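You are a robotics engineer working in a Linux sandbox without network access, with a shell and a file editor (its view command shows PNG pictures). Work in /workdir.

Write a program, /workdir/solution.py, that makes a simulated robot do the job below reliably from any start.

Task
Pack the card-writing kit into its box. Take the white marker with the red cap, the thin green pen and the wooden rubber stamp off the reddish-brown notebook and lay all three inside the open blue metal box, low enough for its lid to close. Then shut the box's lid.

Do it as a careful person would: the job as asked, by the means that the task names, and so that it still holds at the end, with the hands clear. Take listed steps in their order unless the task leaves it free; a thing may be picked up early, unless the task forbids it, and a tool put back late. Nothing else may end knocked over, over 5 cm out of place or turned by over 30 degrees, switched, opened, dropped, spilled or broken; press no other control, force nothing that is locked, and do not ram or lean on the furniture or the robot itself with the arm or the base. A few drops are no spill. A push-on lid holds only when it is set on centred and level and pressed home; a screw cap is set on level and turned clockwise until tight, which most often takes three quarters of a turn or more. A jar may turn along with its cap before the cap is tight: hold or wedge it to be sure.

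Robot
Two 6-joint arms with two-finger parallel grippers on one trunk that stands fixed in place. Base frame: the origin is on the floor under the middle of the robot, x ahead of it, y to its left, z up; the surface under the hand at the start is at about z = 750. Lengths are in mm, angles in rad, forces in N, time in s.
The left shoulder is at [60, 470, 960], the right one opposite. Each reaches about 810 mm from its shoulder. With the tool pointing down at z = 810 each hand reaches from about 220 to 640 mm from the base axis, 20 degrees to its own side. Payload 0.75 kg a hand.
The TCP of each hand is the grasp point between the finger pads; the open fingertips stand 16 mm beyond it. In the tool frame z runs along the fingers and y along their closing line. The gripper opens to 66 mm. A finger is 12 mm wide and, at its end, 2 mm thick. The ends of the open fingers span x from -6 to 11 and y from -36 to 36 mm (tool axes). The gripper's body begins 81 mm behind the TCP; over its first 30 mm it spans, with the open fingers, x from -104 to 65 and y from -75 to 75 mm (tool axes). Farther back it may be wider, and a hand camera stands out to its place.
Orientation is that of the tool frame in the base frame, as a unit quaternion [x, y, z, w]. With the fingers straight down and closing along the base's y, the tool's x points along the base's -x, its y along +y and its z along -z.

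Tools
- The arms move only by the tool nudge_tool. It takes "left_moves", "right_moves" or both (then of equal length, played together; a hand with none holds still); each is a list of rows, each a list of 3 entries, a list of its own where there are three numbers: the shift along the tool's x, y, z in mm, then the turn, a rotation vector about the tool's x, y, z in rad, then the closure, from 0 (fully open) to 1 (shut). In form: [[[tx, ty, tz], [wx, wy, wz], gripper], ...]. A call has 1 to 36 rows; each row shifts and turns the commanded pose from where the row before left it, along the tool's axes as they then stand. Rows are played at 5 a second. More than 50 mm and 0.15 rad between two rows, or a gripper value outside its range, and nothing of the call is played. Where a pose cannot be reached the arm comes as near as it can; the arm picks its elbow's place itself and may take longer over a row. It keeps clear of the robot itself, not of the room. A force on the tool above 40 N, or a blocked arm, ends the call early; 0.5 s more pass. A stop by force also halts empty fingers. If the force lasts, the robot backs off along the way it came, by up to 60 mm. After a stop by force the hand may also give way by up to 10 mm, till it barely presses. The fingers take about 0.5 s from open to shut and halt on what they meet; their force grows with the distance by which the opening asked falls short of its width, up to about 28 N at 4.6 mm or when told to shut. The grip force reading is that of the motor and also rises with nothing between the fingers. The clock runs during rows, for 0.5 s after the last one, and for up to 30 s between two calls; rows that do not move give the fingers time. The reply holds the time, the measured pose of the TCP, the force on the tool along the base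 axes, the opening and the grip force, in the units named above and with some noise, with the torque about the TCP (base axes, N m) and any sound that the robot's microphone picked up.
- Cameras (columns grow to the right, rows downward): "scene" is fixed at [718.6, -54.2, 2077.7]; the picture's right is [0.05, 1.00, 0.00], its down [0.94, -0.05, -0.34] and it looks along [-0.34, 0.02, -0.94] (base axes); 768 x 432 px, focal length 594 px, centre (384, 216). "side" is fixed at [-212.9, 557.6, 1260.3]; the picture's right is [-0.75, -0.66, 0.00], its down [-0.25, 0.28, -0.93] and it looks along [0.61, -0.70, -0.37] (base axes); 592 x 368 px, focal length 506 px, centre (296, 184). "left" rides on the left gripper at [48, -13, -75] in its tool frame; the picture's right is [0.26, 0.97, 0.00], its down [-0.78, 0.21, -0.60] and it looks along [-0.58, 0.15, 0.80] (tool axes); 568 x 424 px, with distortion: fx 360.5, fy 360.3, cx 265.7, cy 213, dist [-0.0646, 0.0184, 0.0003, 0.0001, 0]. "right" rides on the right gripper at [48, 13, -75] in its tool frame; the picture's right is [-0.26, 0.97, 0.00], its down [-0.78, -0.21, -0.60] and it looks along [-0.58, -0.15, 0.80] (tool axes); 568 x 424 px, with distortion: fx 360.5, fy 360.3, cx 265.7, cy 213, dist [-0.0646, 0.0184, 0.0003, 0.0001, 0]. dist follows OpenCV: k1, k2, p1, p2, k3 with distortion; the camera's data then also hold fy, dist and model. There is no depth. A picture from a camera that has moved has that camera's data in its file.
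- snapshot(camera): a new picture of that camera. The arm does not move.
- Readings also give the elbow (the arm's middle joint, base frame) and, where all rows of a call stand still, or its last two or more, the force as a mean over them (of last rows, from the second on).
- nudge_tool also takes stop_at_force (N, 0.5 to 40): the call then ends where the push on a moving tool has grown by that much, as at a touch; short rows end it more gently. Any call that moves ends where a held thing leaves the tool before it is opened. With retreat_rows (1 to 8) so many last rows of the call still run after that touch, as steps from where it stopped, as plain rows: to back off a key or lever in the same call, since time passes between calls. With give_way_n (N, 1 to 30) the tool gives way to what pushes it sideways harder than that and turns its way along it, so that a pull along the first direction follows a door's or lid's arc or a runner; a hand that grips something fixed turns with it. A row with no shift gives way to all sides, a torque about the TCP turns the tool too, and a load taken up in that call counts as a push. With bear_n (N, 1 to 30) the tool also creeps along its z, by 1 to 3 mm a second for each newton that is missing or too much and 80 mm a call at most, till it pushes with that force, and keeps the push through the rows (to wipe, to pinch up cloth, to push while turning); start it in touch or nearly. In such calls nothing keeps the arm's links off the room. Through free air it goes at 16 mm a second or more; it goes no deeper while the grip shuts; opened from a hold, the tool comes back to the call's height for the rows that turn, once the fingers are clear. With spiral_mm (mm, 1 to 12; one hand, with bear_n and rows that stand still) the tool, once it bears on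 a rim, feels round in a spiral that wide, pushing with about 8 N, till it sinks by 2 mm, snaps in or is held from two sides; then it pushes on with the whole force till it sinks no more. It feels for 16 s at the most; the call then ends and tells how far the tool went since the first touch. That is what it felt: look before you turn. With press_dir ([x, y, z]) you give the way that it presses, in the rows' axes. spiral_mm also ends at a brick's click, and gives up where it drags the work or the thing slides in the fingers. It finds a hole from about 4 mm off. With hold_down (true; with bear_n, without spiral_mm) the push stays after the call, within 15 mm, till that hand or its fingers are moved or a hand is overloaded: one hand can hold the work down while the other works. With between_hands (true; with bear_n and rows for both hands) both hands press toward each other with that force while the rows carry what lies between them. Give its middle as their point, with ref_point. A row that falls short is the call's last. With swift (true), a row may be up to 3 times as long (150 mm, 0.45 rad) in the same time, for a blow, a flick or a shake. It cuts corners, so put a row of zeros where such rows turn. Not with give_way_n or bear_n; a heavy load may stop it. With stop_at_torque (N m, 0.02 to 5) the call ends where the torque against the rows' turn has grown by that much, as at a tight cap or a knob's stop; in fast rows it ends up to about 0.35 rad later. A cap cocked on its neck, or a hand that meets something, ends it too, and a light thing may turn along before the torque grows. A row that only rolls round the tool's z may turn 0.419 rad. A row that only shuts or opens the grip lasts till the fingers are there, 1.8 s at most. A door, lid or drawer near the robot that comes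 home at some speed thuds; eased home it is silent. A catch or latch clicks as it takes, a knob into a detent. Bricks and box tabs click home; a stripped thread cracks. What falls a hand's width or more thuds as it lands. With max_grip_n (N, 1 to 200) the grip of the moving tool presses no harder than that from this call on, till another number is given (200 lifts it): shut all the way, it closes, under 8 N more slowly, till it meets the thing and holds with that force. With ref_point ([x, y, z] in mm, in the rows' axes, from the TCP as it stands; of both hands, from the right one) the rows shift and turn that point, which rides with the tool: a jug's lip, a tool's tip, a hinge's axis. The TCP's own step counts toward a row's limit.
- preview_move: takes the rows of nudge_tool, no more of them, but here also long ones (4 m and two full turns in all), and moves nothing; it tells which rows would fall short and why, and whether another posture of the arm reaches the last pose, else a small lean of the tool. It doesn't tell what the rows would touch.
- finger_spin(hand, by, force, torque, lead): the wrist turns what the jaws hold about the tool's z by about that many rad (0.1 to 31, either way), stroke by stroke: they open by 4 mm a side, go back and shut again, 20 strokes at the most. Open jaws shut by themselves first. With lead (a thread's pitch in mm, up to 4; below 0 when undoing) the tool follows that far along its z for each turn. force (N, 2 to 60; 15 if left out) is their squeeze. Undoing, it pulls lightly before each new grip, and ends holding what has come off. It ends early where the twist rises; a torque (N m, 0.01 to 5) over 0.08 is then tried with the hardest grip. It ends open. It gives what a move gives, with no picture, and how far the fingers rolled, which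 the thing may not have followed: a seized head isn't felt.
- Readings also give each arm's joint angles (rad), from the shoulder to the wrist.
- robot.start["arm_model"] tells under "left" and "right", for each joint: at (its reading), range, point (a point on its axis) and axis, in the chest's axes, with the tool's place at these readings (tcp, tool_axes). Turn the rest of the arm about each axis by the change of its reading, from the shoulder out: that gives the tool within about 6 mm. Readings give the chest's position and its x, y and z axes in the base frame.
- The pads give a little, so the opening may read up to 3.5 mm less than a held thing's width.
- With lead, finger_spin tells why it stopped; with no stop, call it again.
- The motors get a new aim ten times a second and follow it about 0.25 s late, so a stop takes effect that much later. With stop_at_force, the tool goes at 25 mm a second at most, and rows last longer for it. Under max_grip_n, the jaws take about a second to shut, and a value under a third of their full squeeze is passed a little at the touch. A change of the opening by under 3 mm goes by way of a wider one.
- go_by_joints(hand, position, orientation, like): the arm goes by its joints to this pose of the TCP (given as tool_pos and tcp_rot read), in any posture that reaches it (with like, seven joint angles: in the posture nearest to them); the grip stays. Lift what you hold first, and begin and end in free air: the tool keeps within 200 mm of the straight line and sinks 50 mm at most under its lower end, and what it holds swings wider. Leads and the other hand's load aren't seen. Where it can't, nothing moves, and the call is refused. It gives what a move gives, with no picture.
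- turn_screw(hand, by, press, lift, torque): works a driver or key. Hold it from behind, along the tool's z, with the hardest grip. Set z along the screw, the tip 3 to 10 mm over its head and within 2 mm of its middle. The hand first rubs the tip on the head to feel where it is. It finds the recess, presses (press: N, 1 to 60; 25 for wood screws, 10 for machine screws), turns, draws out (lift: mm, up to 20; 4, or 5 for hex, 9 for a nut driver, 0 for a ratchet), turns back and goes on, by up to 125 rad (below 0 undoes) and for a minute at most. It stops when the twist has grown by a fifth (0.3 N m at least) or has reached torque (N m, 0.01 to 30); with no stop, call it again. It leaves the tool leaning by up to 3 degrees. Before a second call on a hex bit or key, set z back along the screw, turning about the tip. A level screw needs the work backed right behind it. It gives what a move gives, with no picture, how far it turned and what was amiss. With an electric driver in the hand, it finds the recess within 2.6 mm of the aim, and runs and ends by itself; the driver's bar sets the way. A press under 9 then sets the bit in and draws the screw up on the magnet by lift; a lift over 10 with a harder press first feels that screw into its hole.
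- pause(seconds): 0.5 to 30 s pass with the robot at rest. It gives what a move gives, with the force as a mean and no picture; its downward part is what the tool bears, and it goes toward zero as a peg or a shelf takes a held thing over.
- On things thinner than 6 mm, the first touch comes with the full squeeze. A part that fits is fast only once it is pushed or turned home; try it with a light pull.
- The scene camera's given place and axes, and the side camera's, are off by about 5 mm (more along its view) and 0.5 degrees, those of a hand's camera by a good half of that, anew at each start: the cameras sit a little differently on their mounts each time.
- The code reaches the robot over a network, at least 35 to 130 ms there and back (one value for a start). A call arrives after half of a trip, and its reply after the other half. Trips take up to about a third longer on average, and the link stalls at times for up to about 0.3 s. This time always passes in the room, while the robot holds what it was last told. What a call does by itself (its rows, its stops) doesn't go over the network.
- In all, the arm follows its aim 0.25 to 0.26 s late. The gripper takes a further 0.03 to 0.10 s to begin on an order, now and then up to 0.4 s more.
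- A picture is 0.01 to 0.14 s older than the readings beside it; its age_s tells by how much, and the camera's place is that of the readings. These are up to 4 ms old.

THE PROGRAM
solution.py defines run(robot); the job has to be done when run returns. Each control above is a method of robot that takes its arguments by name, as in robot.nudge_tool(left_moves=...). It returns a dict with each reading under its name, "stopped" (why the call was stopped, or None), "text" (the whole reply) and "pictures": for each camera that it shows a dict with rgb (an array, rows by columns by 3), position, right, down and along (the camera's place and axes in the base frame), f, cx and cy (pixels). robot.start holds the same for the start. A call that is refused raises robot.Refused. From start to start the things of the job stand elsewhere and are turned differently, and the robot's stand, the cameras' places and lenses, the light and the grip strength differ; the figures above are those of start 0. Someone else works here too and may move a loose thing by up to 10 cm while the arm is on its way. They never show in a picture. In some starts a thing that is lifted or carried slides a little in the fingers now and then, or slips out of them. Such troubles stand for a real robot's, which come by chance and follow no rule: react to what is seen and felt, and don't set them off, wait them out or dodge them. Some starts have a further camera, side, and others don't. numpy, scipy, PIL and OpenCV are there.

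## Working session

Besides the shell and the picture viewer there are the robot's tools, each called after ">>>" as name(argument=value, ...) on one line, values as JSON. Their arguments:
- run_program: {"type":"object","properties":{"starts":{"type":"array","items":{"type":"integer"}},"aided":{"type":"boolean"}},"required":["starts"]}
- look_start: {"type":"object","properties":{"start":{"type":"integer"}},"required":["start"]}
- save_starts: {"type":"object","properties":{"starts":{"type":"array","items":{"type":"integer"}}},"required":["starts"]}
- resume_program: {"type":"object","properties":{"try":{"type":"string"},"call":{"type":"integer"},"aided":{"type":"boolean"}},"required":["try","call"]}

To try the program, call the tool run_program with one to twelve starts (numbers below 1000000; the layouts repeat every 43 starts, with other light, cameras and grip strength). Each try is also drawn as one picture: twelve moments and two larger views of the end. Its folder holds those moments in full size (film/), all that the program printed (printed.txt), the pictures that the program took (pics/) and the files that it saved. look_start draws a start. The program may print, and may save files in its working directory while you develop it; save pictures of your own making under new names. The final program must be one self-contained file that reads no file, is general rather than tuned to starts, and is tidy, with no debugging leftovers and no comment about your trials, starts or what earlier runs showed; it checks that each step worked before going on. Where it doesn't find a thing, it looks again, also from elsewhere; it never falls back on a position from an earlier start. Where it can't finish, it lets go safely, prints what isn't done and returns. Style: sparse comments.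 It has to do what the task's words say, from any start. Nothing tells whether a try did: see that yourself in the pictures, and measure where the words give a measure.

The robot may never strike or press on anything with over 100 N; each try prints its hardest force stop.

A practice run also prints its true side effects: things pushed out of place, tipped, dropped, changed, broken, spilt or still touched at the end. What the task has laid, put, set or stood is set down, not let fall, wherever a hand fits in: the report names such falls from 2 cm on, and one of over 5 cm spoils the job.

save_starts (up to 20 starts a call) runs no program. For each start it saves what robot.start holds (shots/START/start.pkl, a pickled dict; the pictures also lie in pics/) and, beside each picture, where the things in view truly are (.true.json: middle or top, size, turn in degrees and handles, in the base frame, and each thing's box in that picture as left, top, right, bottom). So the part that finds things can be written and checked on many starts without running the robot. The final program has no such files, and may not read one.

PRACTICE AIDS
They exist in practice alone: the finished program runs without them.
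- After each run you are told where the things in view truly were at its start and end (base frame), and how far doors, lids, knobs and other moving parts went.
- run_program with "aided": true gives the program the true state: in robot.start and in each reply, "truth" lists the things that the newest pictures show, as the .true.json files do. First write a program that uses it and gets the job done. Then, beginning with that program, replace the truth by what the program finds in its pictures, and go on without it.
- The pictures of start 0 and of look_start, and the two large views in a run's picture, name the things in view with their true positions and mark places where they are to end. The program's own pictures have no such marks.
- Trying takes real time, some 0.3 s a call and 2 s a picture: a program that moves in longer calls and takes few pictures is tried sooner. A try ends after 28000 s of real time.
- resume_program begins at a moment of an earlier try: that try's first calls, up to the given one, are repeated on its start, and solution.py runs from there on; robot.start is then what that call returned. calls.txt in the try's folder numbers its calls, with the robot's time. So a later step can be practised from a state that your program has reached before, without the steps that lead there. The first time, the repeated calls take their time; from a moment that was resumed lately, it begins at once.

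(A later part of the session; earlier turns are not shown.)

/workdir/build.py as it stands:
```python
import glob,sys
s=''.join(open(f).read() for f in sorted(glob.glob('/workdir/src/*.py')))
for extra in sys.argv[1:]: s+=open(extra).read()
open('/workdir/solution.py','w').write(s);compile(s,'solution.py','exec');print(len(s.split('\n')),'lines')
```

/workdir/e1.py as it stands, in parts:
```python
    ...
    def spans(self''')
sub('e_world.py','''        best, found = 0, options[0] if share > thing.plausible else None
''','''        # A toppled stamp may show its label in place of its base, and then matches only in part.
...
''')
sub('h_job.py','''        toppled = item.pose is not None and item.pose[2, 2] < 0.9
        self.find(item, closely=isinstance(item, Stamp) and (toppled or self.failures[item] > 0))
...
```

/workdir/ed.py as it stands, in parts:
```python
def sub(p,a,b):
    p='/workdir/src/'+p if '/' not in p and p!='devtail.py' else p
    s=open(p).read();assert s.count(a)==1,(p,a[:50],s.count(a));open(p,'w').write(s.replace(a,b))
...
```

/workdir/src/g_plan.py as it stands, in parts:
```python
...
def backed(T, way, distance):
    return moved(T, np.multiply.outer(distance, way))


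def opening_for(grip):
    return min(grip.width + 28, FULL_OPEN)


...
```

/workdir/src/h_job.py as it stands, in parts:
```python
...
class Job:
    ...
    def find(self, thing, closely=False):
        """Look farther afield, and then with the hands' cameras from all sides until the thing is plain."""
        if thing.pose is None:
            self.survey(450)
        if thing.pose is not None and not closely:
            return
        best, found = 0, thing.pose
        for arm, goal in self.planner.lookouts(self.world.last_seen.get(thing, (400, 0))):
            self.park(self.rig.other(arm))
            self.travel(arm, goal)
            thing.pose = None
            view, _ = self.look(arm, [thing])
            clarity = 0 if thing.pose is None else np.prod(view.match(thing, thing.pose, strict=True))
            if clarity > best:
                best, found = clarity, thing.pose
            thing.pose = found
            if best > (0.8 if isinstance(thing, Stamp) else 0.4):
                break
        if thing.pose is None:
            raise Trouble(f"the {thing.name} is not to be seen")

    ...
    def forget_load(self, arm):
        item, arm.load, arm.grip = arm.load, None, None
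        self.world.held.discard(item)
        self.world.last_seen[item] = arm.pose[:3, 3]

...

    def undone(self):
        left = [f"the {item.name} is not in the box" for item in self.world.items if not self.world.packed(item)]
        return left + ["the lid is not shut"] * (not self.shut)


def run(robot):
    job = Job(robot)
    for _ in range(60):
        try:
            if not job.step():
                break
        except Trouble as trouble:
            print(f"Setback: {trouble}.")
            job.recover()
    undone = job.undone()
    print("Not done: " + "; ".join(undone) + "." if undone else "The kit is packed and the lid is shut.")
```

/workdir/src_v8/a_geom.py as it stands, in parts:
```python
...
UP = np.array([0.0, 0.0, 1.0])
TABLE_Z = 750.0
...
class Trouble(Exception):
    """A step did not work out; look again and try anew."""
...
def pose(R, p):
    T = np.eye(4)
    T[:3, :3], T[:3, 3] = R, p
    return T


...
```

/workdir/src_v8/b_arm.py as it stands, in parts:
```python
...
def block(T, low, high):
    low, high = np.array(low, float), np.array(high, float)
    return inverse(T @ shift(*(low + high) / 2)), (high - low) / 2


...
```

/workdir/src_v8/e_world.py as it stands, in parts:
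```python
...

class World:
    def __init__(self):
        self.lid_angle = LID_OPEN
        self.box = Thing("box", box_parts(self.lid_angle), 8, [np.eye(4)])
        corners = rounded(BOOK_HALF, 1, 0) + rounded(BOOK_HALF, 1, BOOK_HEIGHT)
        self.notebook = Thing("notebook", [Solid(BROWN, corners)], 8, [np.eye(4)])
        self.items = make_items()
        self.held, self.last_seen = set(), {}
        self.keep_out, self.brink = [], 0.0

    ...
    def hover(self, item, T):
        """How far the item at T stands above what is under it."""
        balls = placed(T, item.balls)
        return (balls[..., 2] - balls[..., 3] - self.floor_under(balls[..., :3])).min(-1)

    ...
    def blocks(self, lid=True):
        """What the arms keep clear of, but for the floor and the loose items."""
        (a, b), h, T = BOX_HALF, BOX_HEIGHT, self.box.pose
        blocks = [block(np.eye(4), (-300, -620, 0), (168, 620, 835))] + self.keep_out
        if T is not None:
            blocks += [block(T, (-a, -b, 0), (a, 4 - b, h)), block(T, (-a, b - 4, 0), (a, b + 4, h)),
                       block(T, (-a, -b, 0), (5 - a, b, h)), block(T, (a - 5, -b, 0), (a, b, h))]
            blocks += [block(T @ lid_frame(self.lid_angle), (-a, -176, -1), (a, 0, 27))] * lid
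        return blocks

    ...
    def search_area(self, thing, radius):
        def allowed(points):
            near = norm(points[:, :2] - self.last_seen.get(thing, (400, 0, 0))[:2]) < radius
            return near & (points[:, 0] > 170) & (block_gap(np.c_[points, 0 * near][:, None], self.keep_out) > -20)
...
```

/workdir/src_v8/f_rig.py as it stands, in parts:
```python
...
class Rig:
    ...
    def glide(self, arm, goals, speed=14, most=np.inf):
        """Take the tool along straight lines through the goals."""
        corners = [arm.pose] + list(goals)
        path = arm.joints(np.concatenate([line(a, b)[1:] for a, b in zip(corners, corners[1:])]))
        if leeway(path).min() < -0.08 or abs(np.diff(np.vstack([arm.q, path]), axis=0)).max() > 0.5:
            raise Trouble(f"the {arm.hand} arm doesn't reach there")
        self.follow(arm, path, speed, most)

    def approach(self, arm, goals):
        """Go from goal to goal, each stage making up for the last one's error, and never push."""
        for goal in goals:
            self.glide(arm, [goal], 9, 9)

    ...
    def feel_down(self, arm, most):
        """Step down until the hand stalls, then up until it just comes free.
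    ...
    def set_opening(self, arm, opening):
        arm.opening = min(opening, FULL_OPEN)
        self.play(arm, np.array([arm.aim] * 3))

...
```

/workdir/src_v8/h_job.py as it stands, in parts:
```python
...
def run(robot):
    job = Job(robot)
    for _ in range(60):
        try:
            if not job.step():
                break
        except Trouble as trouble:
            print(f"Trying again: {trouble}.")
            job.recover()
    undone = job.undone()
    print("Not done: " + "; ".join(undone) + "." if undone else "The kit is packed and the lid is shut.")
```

View /workdir/v/a.png

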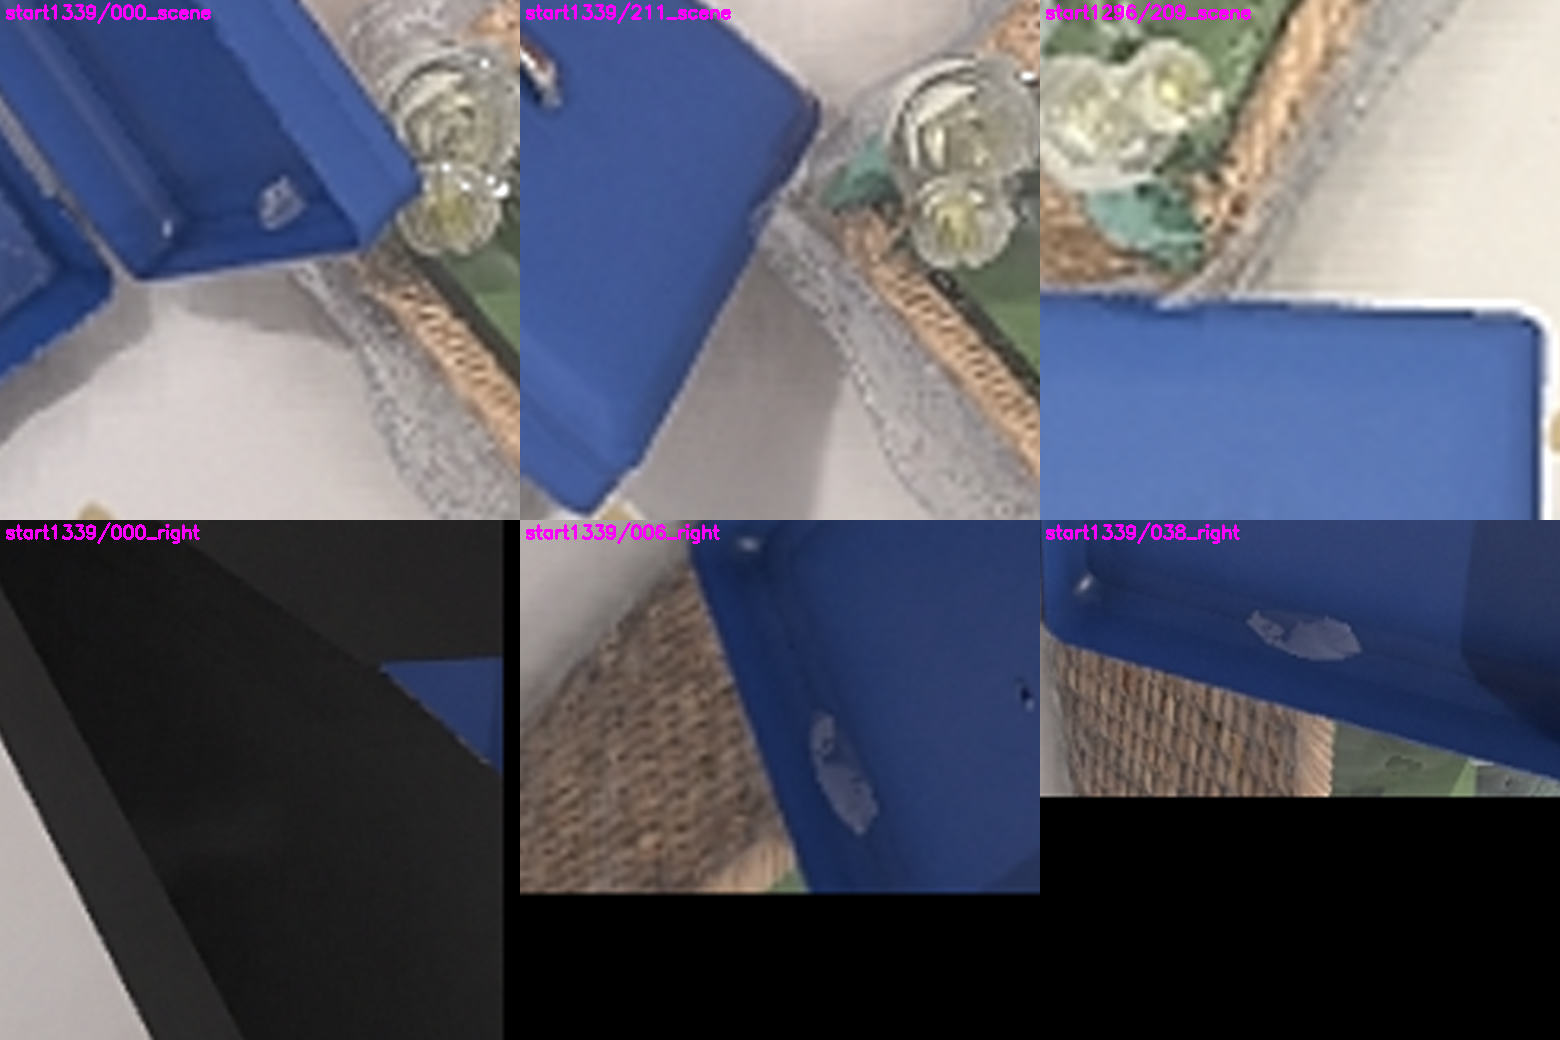

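```bash
cd /workdir; cp -r src src_v9; cat droptail.py; for d in runs/01[3-6]* runs/022* runs/02[7-9]*; do if grep -q "slipped out" $d/log.txt; then echo -n "$d: "; grep -A3 "slipped out" $d/log.txt | grep -E "slipped|LET GO" | sed 's/  */ /g' | cut -d' ' -f3- | tr '\n' ';' | cut -c1-200; echo; fi; done; for d in runs/024*; do echo $d $(grep -v "slipped" $d/printed.txt | sed 's/Trying again: //' | sort | uniq -c | sed 's/  */ /g' | tr '\n' ';' | cut -c1-330); done
```

```text
# ---- experiment: let each item go once during its first carry
_dropped = set()
_travel = Job.travel
def _drop_travel(job, arm, goal):
    if arm.load and arm.load.name not in _dropped:
        _dropped.add(arm.load.name)
        rng = np.random.default_rng(int(abs(job.rig.robot.start['left_tool_pos'][0]) * 10) + len(_dropped))
        path = job.planner.route(arm, goal); k = int(len(path) * rng.uniform(0.25, 0.85))
        job.rig.follow(arm, path[:k], 26)
        say('DROP', arm.load.name, desc(arm.load_pose))
        job.rig.set_opening(arm, arm.grip.width + 14)
        job.rig.set_opening(arm, 0)
    _travel(job, arm, goal)
Job.travel = _drop_travel
runs/013_start12: c25 TROUBLE the marker slipped out;c25 LET GO (423 127 845) tilt2 yaw-90;TROUBLE the pen slipped out;LET GO (349 137 898) tilt9 yaw-118;

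runs/014_start90: TROUBLE the pen slipped out;LET GO (412 135 843) tilt2 yaw-90;

runs/016_start178: TROUBLE the pen slipped out;LET GO (294 95 997) tilt26 yaw-148;

runs/028_start1290: TROUBLE the pen slipped out;LET GO (334 135 932) tilt8 yaw-115;

runs/028_start1304: TROUBLE the pen slipped out;LET GO (284 48 899) tilt30 yaw10;

runs/024_start311 1 Not done: the stamp is not in the box; the lid is not shut.; 4 no hand gets the stamp into the box.; 1 sim 550 s, real 1127 s, cpu 208 s, 249 calls; 1 the pen is not where it was.; 1 the stamp is not where it was.;
runs/024_start312 1 The kit is packed and the lid is shut.; 1 sim 505 s, real 986 s, cpu 146 s, 250 calls; 1 the left arm stopped: stopped in row 9 (left hand): the held thing left the tool; the commanded pose is now the measured one.;
runs/024_start313 1 The kit is packed and the lid is shut.; 1 sim 536 s, real 1116 s, cpu 164 s, 247 calls; 3 the box has moved.;
runs/024_start314 1 The kit is packed and the lid is shut.; 1 sim 488 s, real 1061 s, cpu 162 s, 241 calls;
runs/024_start315 1 Not done: the stamp is not in the box; the lid is not shut.; 1 sim 618 s, real 1191 s, cpu 211 s, 260 calls; 1 the box has moved.; 3 the left hand missed the stamp.; 1 the right hand has met something.; 2 the stamp is not where it was.;
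runs/024_start316 1 Not done: the pen is not in the box; the stamp is not in the box; the lid is not shut.; 1 sim 790 s, real 1628 s, cpu 302 s, 306 calls; 5 the pen is not to be seen.; 5 the stamp is not where it was.;
runs/024_start317 1 Not done: the pen is not in the box; the lid is not shut.; 5 no hand gets the pen into the box.; 1 sim 392 s, real 811 s, cpu 136 s, 189 calls;
runs/024_start318 1 Not done: the marker is not in the box; the pen is not in the box; the stamp is not in the box; the lid is not shut.; 1 sim 174 s, real 293 s, cpu 60 s, 69 calls; 6 the notebook is not to be seen.;
```

```bash
cd /workdir; python3 - <<'EOF'
from ed import *
sub('e_world.py','''class World:
''','''WORK_CENTRE = np.array([400.0, 0.0, TABLE_Z])
STAND = block(np.eye(4), (-300, -620, 0), (168, 620, 835))


class World:
''')
sub('e_world.py','blocks = [block(np.eye(4), (-300, -620, 0), (168, 620, 835))] + self.keep_out','blocks = [STAND] + self.keep_out')
sub('e_world.py','self.last_seen.get(thing, (400, 0, 0))[:2]','self.last_seen.get(thing, WORK_CENTRE)[:2]')
sub('h_job.py','self.world.last_seen.get(thing, (400, 0))','self.world.last_seen.get(thing, WORK_CENTRE)')
sub('h_job.py','''    def undone(self):''','''    def let_go(self):
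        """Lower what a hand still holds until it rests on something, and leave it there."""
        for arm in self.arms:
            if arm.load:
                with suppress(Trouble):
                    opening = opening_for(arm.grip)
                    self.rig.feel_down(arm, arm.pose[2, 3] - TABLE_Z)
                    self.forget_load(arm)
                    self.rig.set_opening(arm, opening)
                    self.rig.glide(arm, [backed(arm.pose, UP, 80)])

    def undone(self):''')
sub('h_job.py','''    undone = job.undone()
''','''    job.let_go()
    undone = job.undone()
''')
EOF
cat > stucktail.py <<'EOF'


def _no(job, arm):
    raise Trouble("x")
Job.deliver = _no
Job.recover = lambda job: None
_print = print
def print(*a, **k):
    if 'Setback: x' not in str(a[0]): _print(*a, **k)
EOF
python3 build.py stucktail.py
```

```text
1610 lines
```

>>> run_program(starts=[1291], aided=true)

```text
start 1291: the program ran to its end; ended at 42 s after 29 calls; force stops 0; side effects: marker was dropped, not set down; marker pen was let fall 8 cm into its place; picture: runs/030_start1291/film.png
truly, at the start (base frame, mm): marker pen middle [420.0, 190.0, 773.0], turned -90.0 degrees; cash box middle [450.0, -61.0, 776.0], turned -179.0 degrees; rubber stamp middle [290.0, 190.0, 803.0], turned -90.0 degrees; pen middle [360.0, 190.0, 769.0], turned -90.0 degrees; cash box lid middle [452.0, -191.0, 884.0], turned to 105.0 degrees (shut 0.0, open 105.0); large brocade gift tub middle [280.0, -270.0, 767.0], turned -90.0 degrees; notebook middle [350.0, 190.0, 757.0], turned -90.0 degrees; small brocade gift tub middle [400.0, -270.0, 768.0], turned -90.0 degrees; lemon tart box middle [603.0, 246.0, 887.0], turned 5.0 degrees; prayer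 mat case middle [605.0, 339.0, 954.0], turned 21.0 degrees; white flower sprig middle [663.0, 233.0, 899.0], turned -82.0 degrees; white flower sprig middle [650.0, 288.0, 892.0], turned -81.0 degrees
truly, at the end (base frame, mm): marker pen middle [417.0, 190.0, 773.0], turned -89.0 degrees; cash box middle [450.0, -61.0, 776.0], turned -179.0 degrees; rubber stamp middle [290.0, 190.0, 803.0], turned -90.0 degrees; pen middle [360.0, 190.0, 769.0], turned -90.0 degrees; cash box lid middle [452.0, -191.0, 884.0], turned to 105.0 degrees (shut 0.0, open 105.0); notebook middle [350.0, 190.0, 757.0], turned -90.0 degrees; lemon tart box middle [603.0, 246.0, 887.0], turned 5.0 degrees; prayer mat case middle [605.0, 339.0, 954.0], turned 21.0 degrees; leaf sprig middle [661.0, 284.0, 918.0], turned -81.0 degrees; shrink film middle [676.0, 288.0, 903.0]; florist foam block middle [681.0, 259.0, 839.0], turned -81.0 degrees; packed hamper middle [671.0, 239.0, 841.0], turned -81.0 degrees; large brocade gift tub middle [280.0, -270.0, 767.0], turned -90.0 degrees; packed hamper lid middle [668.0, 390.0, 976.0], turned to 109.5 degrees (shut 0.0, open 110.0); small brocade gift tub middle [400.0, -270.0, 768.0], turned -90.0 degrees; lining cloth middle [340.0, -470.0, 756.0]
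truly, parts that move: cash box lid turns from 0 (shut) to 105 (open) degrees: 105 at the start, 105 to 105 on the way, 105 at the end; brown hamper lid turns from 0 (shut) to 110 (open) degrees: 110 at the start, 110 to 110 on the way, 110 at the end; heat gun switch slides from 0 (shut) to 21 (open) mm: 0 at the start, 0 to 0 on the way, 0 at the end; packed hamper lid turns from 0 (shut) to 110 (open) degrees: 109.5 at the start, 109.5 to 109.5 on the way, 109.5 at the end
Not done: the marker is not in the box; the pen is not in the box; the stamp is not in the box; the lid is not shut.
```

```bash
cd /workdir; python3 - <<'EOF'
from ed import *
sub('h_job.py','''                    opening = opening_for(arm.grip)
                    self.rig.feel_down(arm, arm.pose[2, 3] - TABLE_Z)
''','''                    opening, height = arm.grip.width + 10, self.world.hover(arm.load, arm.load_pose)
                    self.rig.approach(arm, backed(arm.pose, UP, np.array([27, 12]) - height))
                    self.rig.feel_down(arm, 22)
''')
EOF
python3 build.py stucktail.py
```

```text
1611 lines
```

>>> run_program(starts=[1291,1294], aided=true)

```text
start 1291: the program ran to its end; ended at 55 s after 39 calls; force stops 0; side effects: none; picture: runs/031_start1291/film.png
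truly, at the start (base frame, mm): marker pen middle [420.0, 190.0, 773.0], turned -90.0 degrees; cash box middle [450.0, -61.0, 776.0], turned -179.0 degrees; rubber stamp middle [290.0, 190.0, 803.0], turned -90.0 degrees; pen middle [360.0, 190.0, 769.0], turned -90.0 degrees; cash box lid middle [452.0, -191.0, 884.0], turned to 105.0 degrees (shut 0.0, open 105.0); large brocade gift tub middle [280.0, -270.0, 767.0], turned -90.0 degrees; notebook middle [350.0, 190.0, 757.0], turned -90.0 degrees; small brocade gift tub middle [400.0, -270.0, 768.0], turned -90.0 degrees; lemon tart box middle [603.0, 246.0, 887.0], turned 5.0 degrees; prayer mat case middle [605.0, 339.0, 954.0], turned 21.0 degrees; white flower sprig middle [663.0, 233.0, 899.0], turned -82.0 degrees; white flower sprig middle [650.0, 288.0, 892.0], turned -81.0 degrees
truly, at the end (base frame, mm): marker pen middle [412.0, 194.0, 773.0], turned -89.0 degrees; cash box middle [450.0, -61.0, 776.0], turned -179.0 degrees; rubber stamp middle [290.0, 190.0, 803.0], turned -90.0 degrees; pen middle [360.0, 190.0, 769.0], turned -90.0 degrees; cash box lid middle [452.0, -191.0, 884.0], turned to 105.0 degrees (shut 0.0, open 105.0); notebook middle [350.0, 190.0, 757.0], turned -90.0 degrees; lemon tart box middle [603.0, 246.0, 887.0], turned 5.0 degrees; prayer mat case middle [605.0, 339.0, 954.0], turned 21.0 degrees; florist foam block middle [681.0, 259.0, 839.0], turned -81.0 degrees; packed hamper middle [671.0, 239.0, 841.0], turned -81.0 degrees; shrink film middle [676.0, 288.0, 903.0]; leaf sprig middle [661.0, 284.0, 918.0], turned -81.0 degrees; large brocade gift tub middle [280.0, -270.0, 767.0], turned -90.0 degrees; packed hamper lid middle [668.0, 390.0, 976.0], turned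 to 109.5 degrees (shut 0.0, open 110.0); small brocade gift tub middle [400.0, -270.0, 768.0], turned -90.0 degrees; lining cloth middle [340.0, -470.0, 756.0]
truly, parts that move: cash box lid turns from 0 (shut) to 105 (open) degrees: 105 at the start, 105 to 105 on the way, 105 at the end; brown hamper lid turns from 0 (shut) to 110 (open) degrees: 110 at the start, 110 to 110 on the way, 110 at the end; heat gun switch slides from 0 (shut) to 21 (open) mm: 0 at the start, 0 to 0 on the way, 0 at the end; packed hamper lid turns from 0 (shut) to 110 (open) degrees: 109.5 at the start, 109.5 to 109.5 on the way, 109.5 at the end
Not done: the marker is not in the box; the pen is not in the box; the stamp is not in the box; the lid is not shut.

start 1294: the program ran to its end; ended at 61 s after 46 calls; force stops 0; side effects: none; picture: runs/031_start1294/film.png
truly, at the start (base frame, mm): marker pen middle [470.0, 140.0, 773.0], turned -90.0 degrees; cash box middle [441.0, -83.0, 776.0], turned 92.0 degrees; rubber stamp middle [340.0, 140.0, 803.0], turned -90.0 degrees; pen middle [410.0, 140.0, 769.0], turned -90.0 degrees; cash box lid middle [311.0, -89.0, 884.0], turned to 105.0 degrees (shut 0.0, open 105.0); notebook middle [400.0, 140.0, 757.0], turned -90.0 degrees; large brocade gift tub middle [330.0, -320.0, 767.0], turned -90.0 degrees; small brocade gift tub middle [450.0, -320.0, 768.0], turned -90.0 degrees; prayer mat case middle [655.0, 289.0, 954.0], turned 21.0 degrees; lemon tart box middle [653.0, 196.0, 887.0], turned 5.0 degrees
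truly, at the end (base frame, mm): marker pen middle [463.0, 142.0, 773.0], turned -89.0 degrees; cash box middle [441.0, -83.0, 776.0], turned 92.0 degrees; rubber stamp middle [340.0, 140.0, 803.0], turned -90.0 degrees; pen middle [410.0, 140.0, 769.0], turned -90.0 degrees; cash box lid middle [311.0, -89.0, 884.0], turned to 105.0 degrees (shut 0.0, open 105.0); notebook middle [400.0, 140.0, 757.0], turned -90.0 degrees; lemon tart box middle [653.0, 196.0, 887.0], turned 5.0 degrees; prayer mat case middle [655.0, 289.0, 954.0], turned 21.0 degrees; white flower sprig middle [700.0, 238.0, 892.0], turned -81.0 degrees; white flower sprig middle [713.0, 183.0, 899.0], turned -82.0 degrees; leaf sprig middle [732.0, 174.0, 894.0], turned -81.0 degrees; florist foam block middle [731.0, 209.0, 839.0], turned -81.0 degrees; shrink film middle [726.0, 238.0, 903.0]; packed hamper middle [721.0, 189.0, 841.0], turned -81.0 degrees; leaf sprig middle [711.0, 234.0, 918.0], turned -81.0 degrees; white flower sprig middle [747.0, 179.0, 901.0], turned -81.0 degrees
truly, parts that move: cash box lid turns from 0 (shut) to 105 (open) degrees: 105 at the start, 105 to 105 on the way, 105 at the end; brown hamper lid turns from 0 (shut) to 110 (open) degrees: 110 at the start, 110 to 110 on the way, 110 at the end
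Not done: the marker is not in the box; the pen is not in the box; the stamp is not in the box; the lid is not shut.
```

```bash
cd /workdir; python3 build.py; cp solution.py final_candidate.py; cp -r src src_v10; grep -nE "open\(|pickle|imwrite|truth|dbg|print\(" solution.py; awk 'length>120' solution.py | wc -l; md5sum solution.py
```

```text
1602 lines
757:    def lid_open(self):
1597:            print(f"Setback: {trouble}.")
1601:    print("Not done: " + "; ".join(undone) + "." if undone else "The kit is packed and the lid is shut.")
0
d1e5a6953b9d94fdddff1e785b44ee74  solution.py
```

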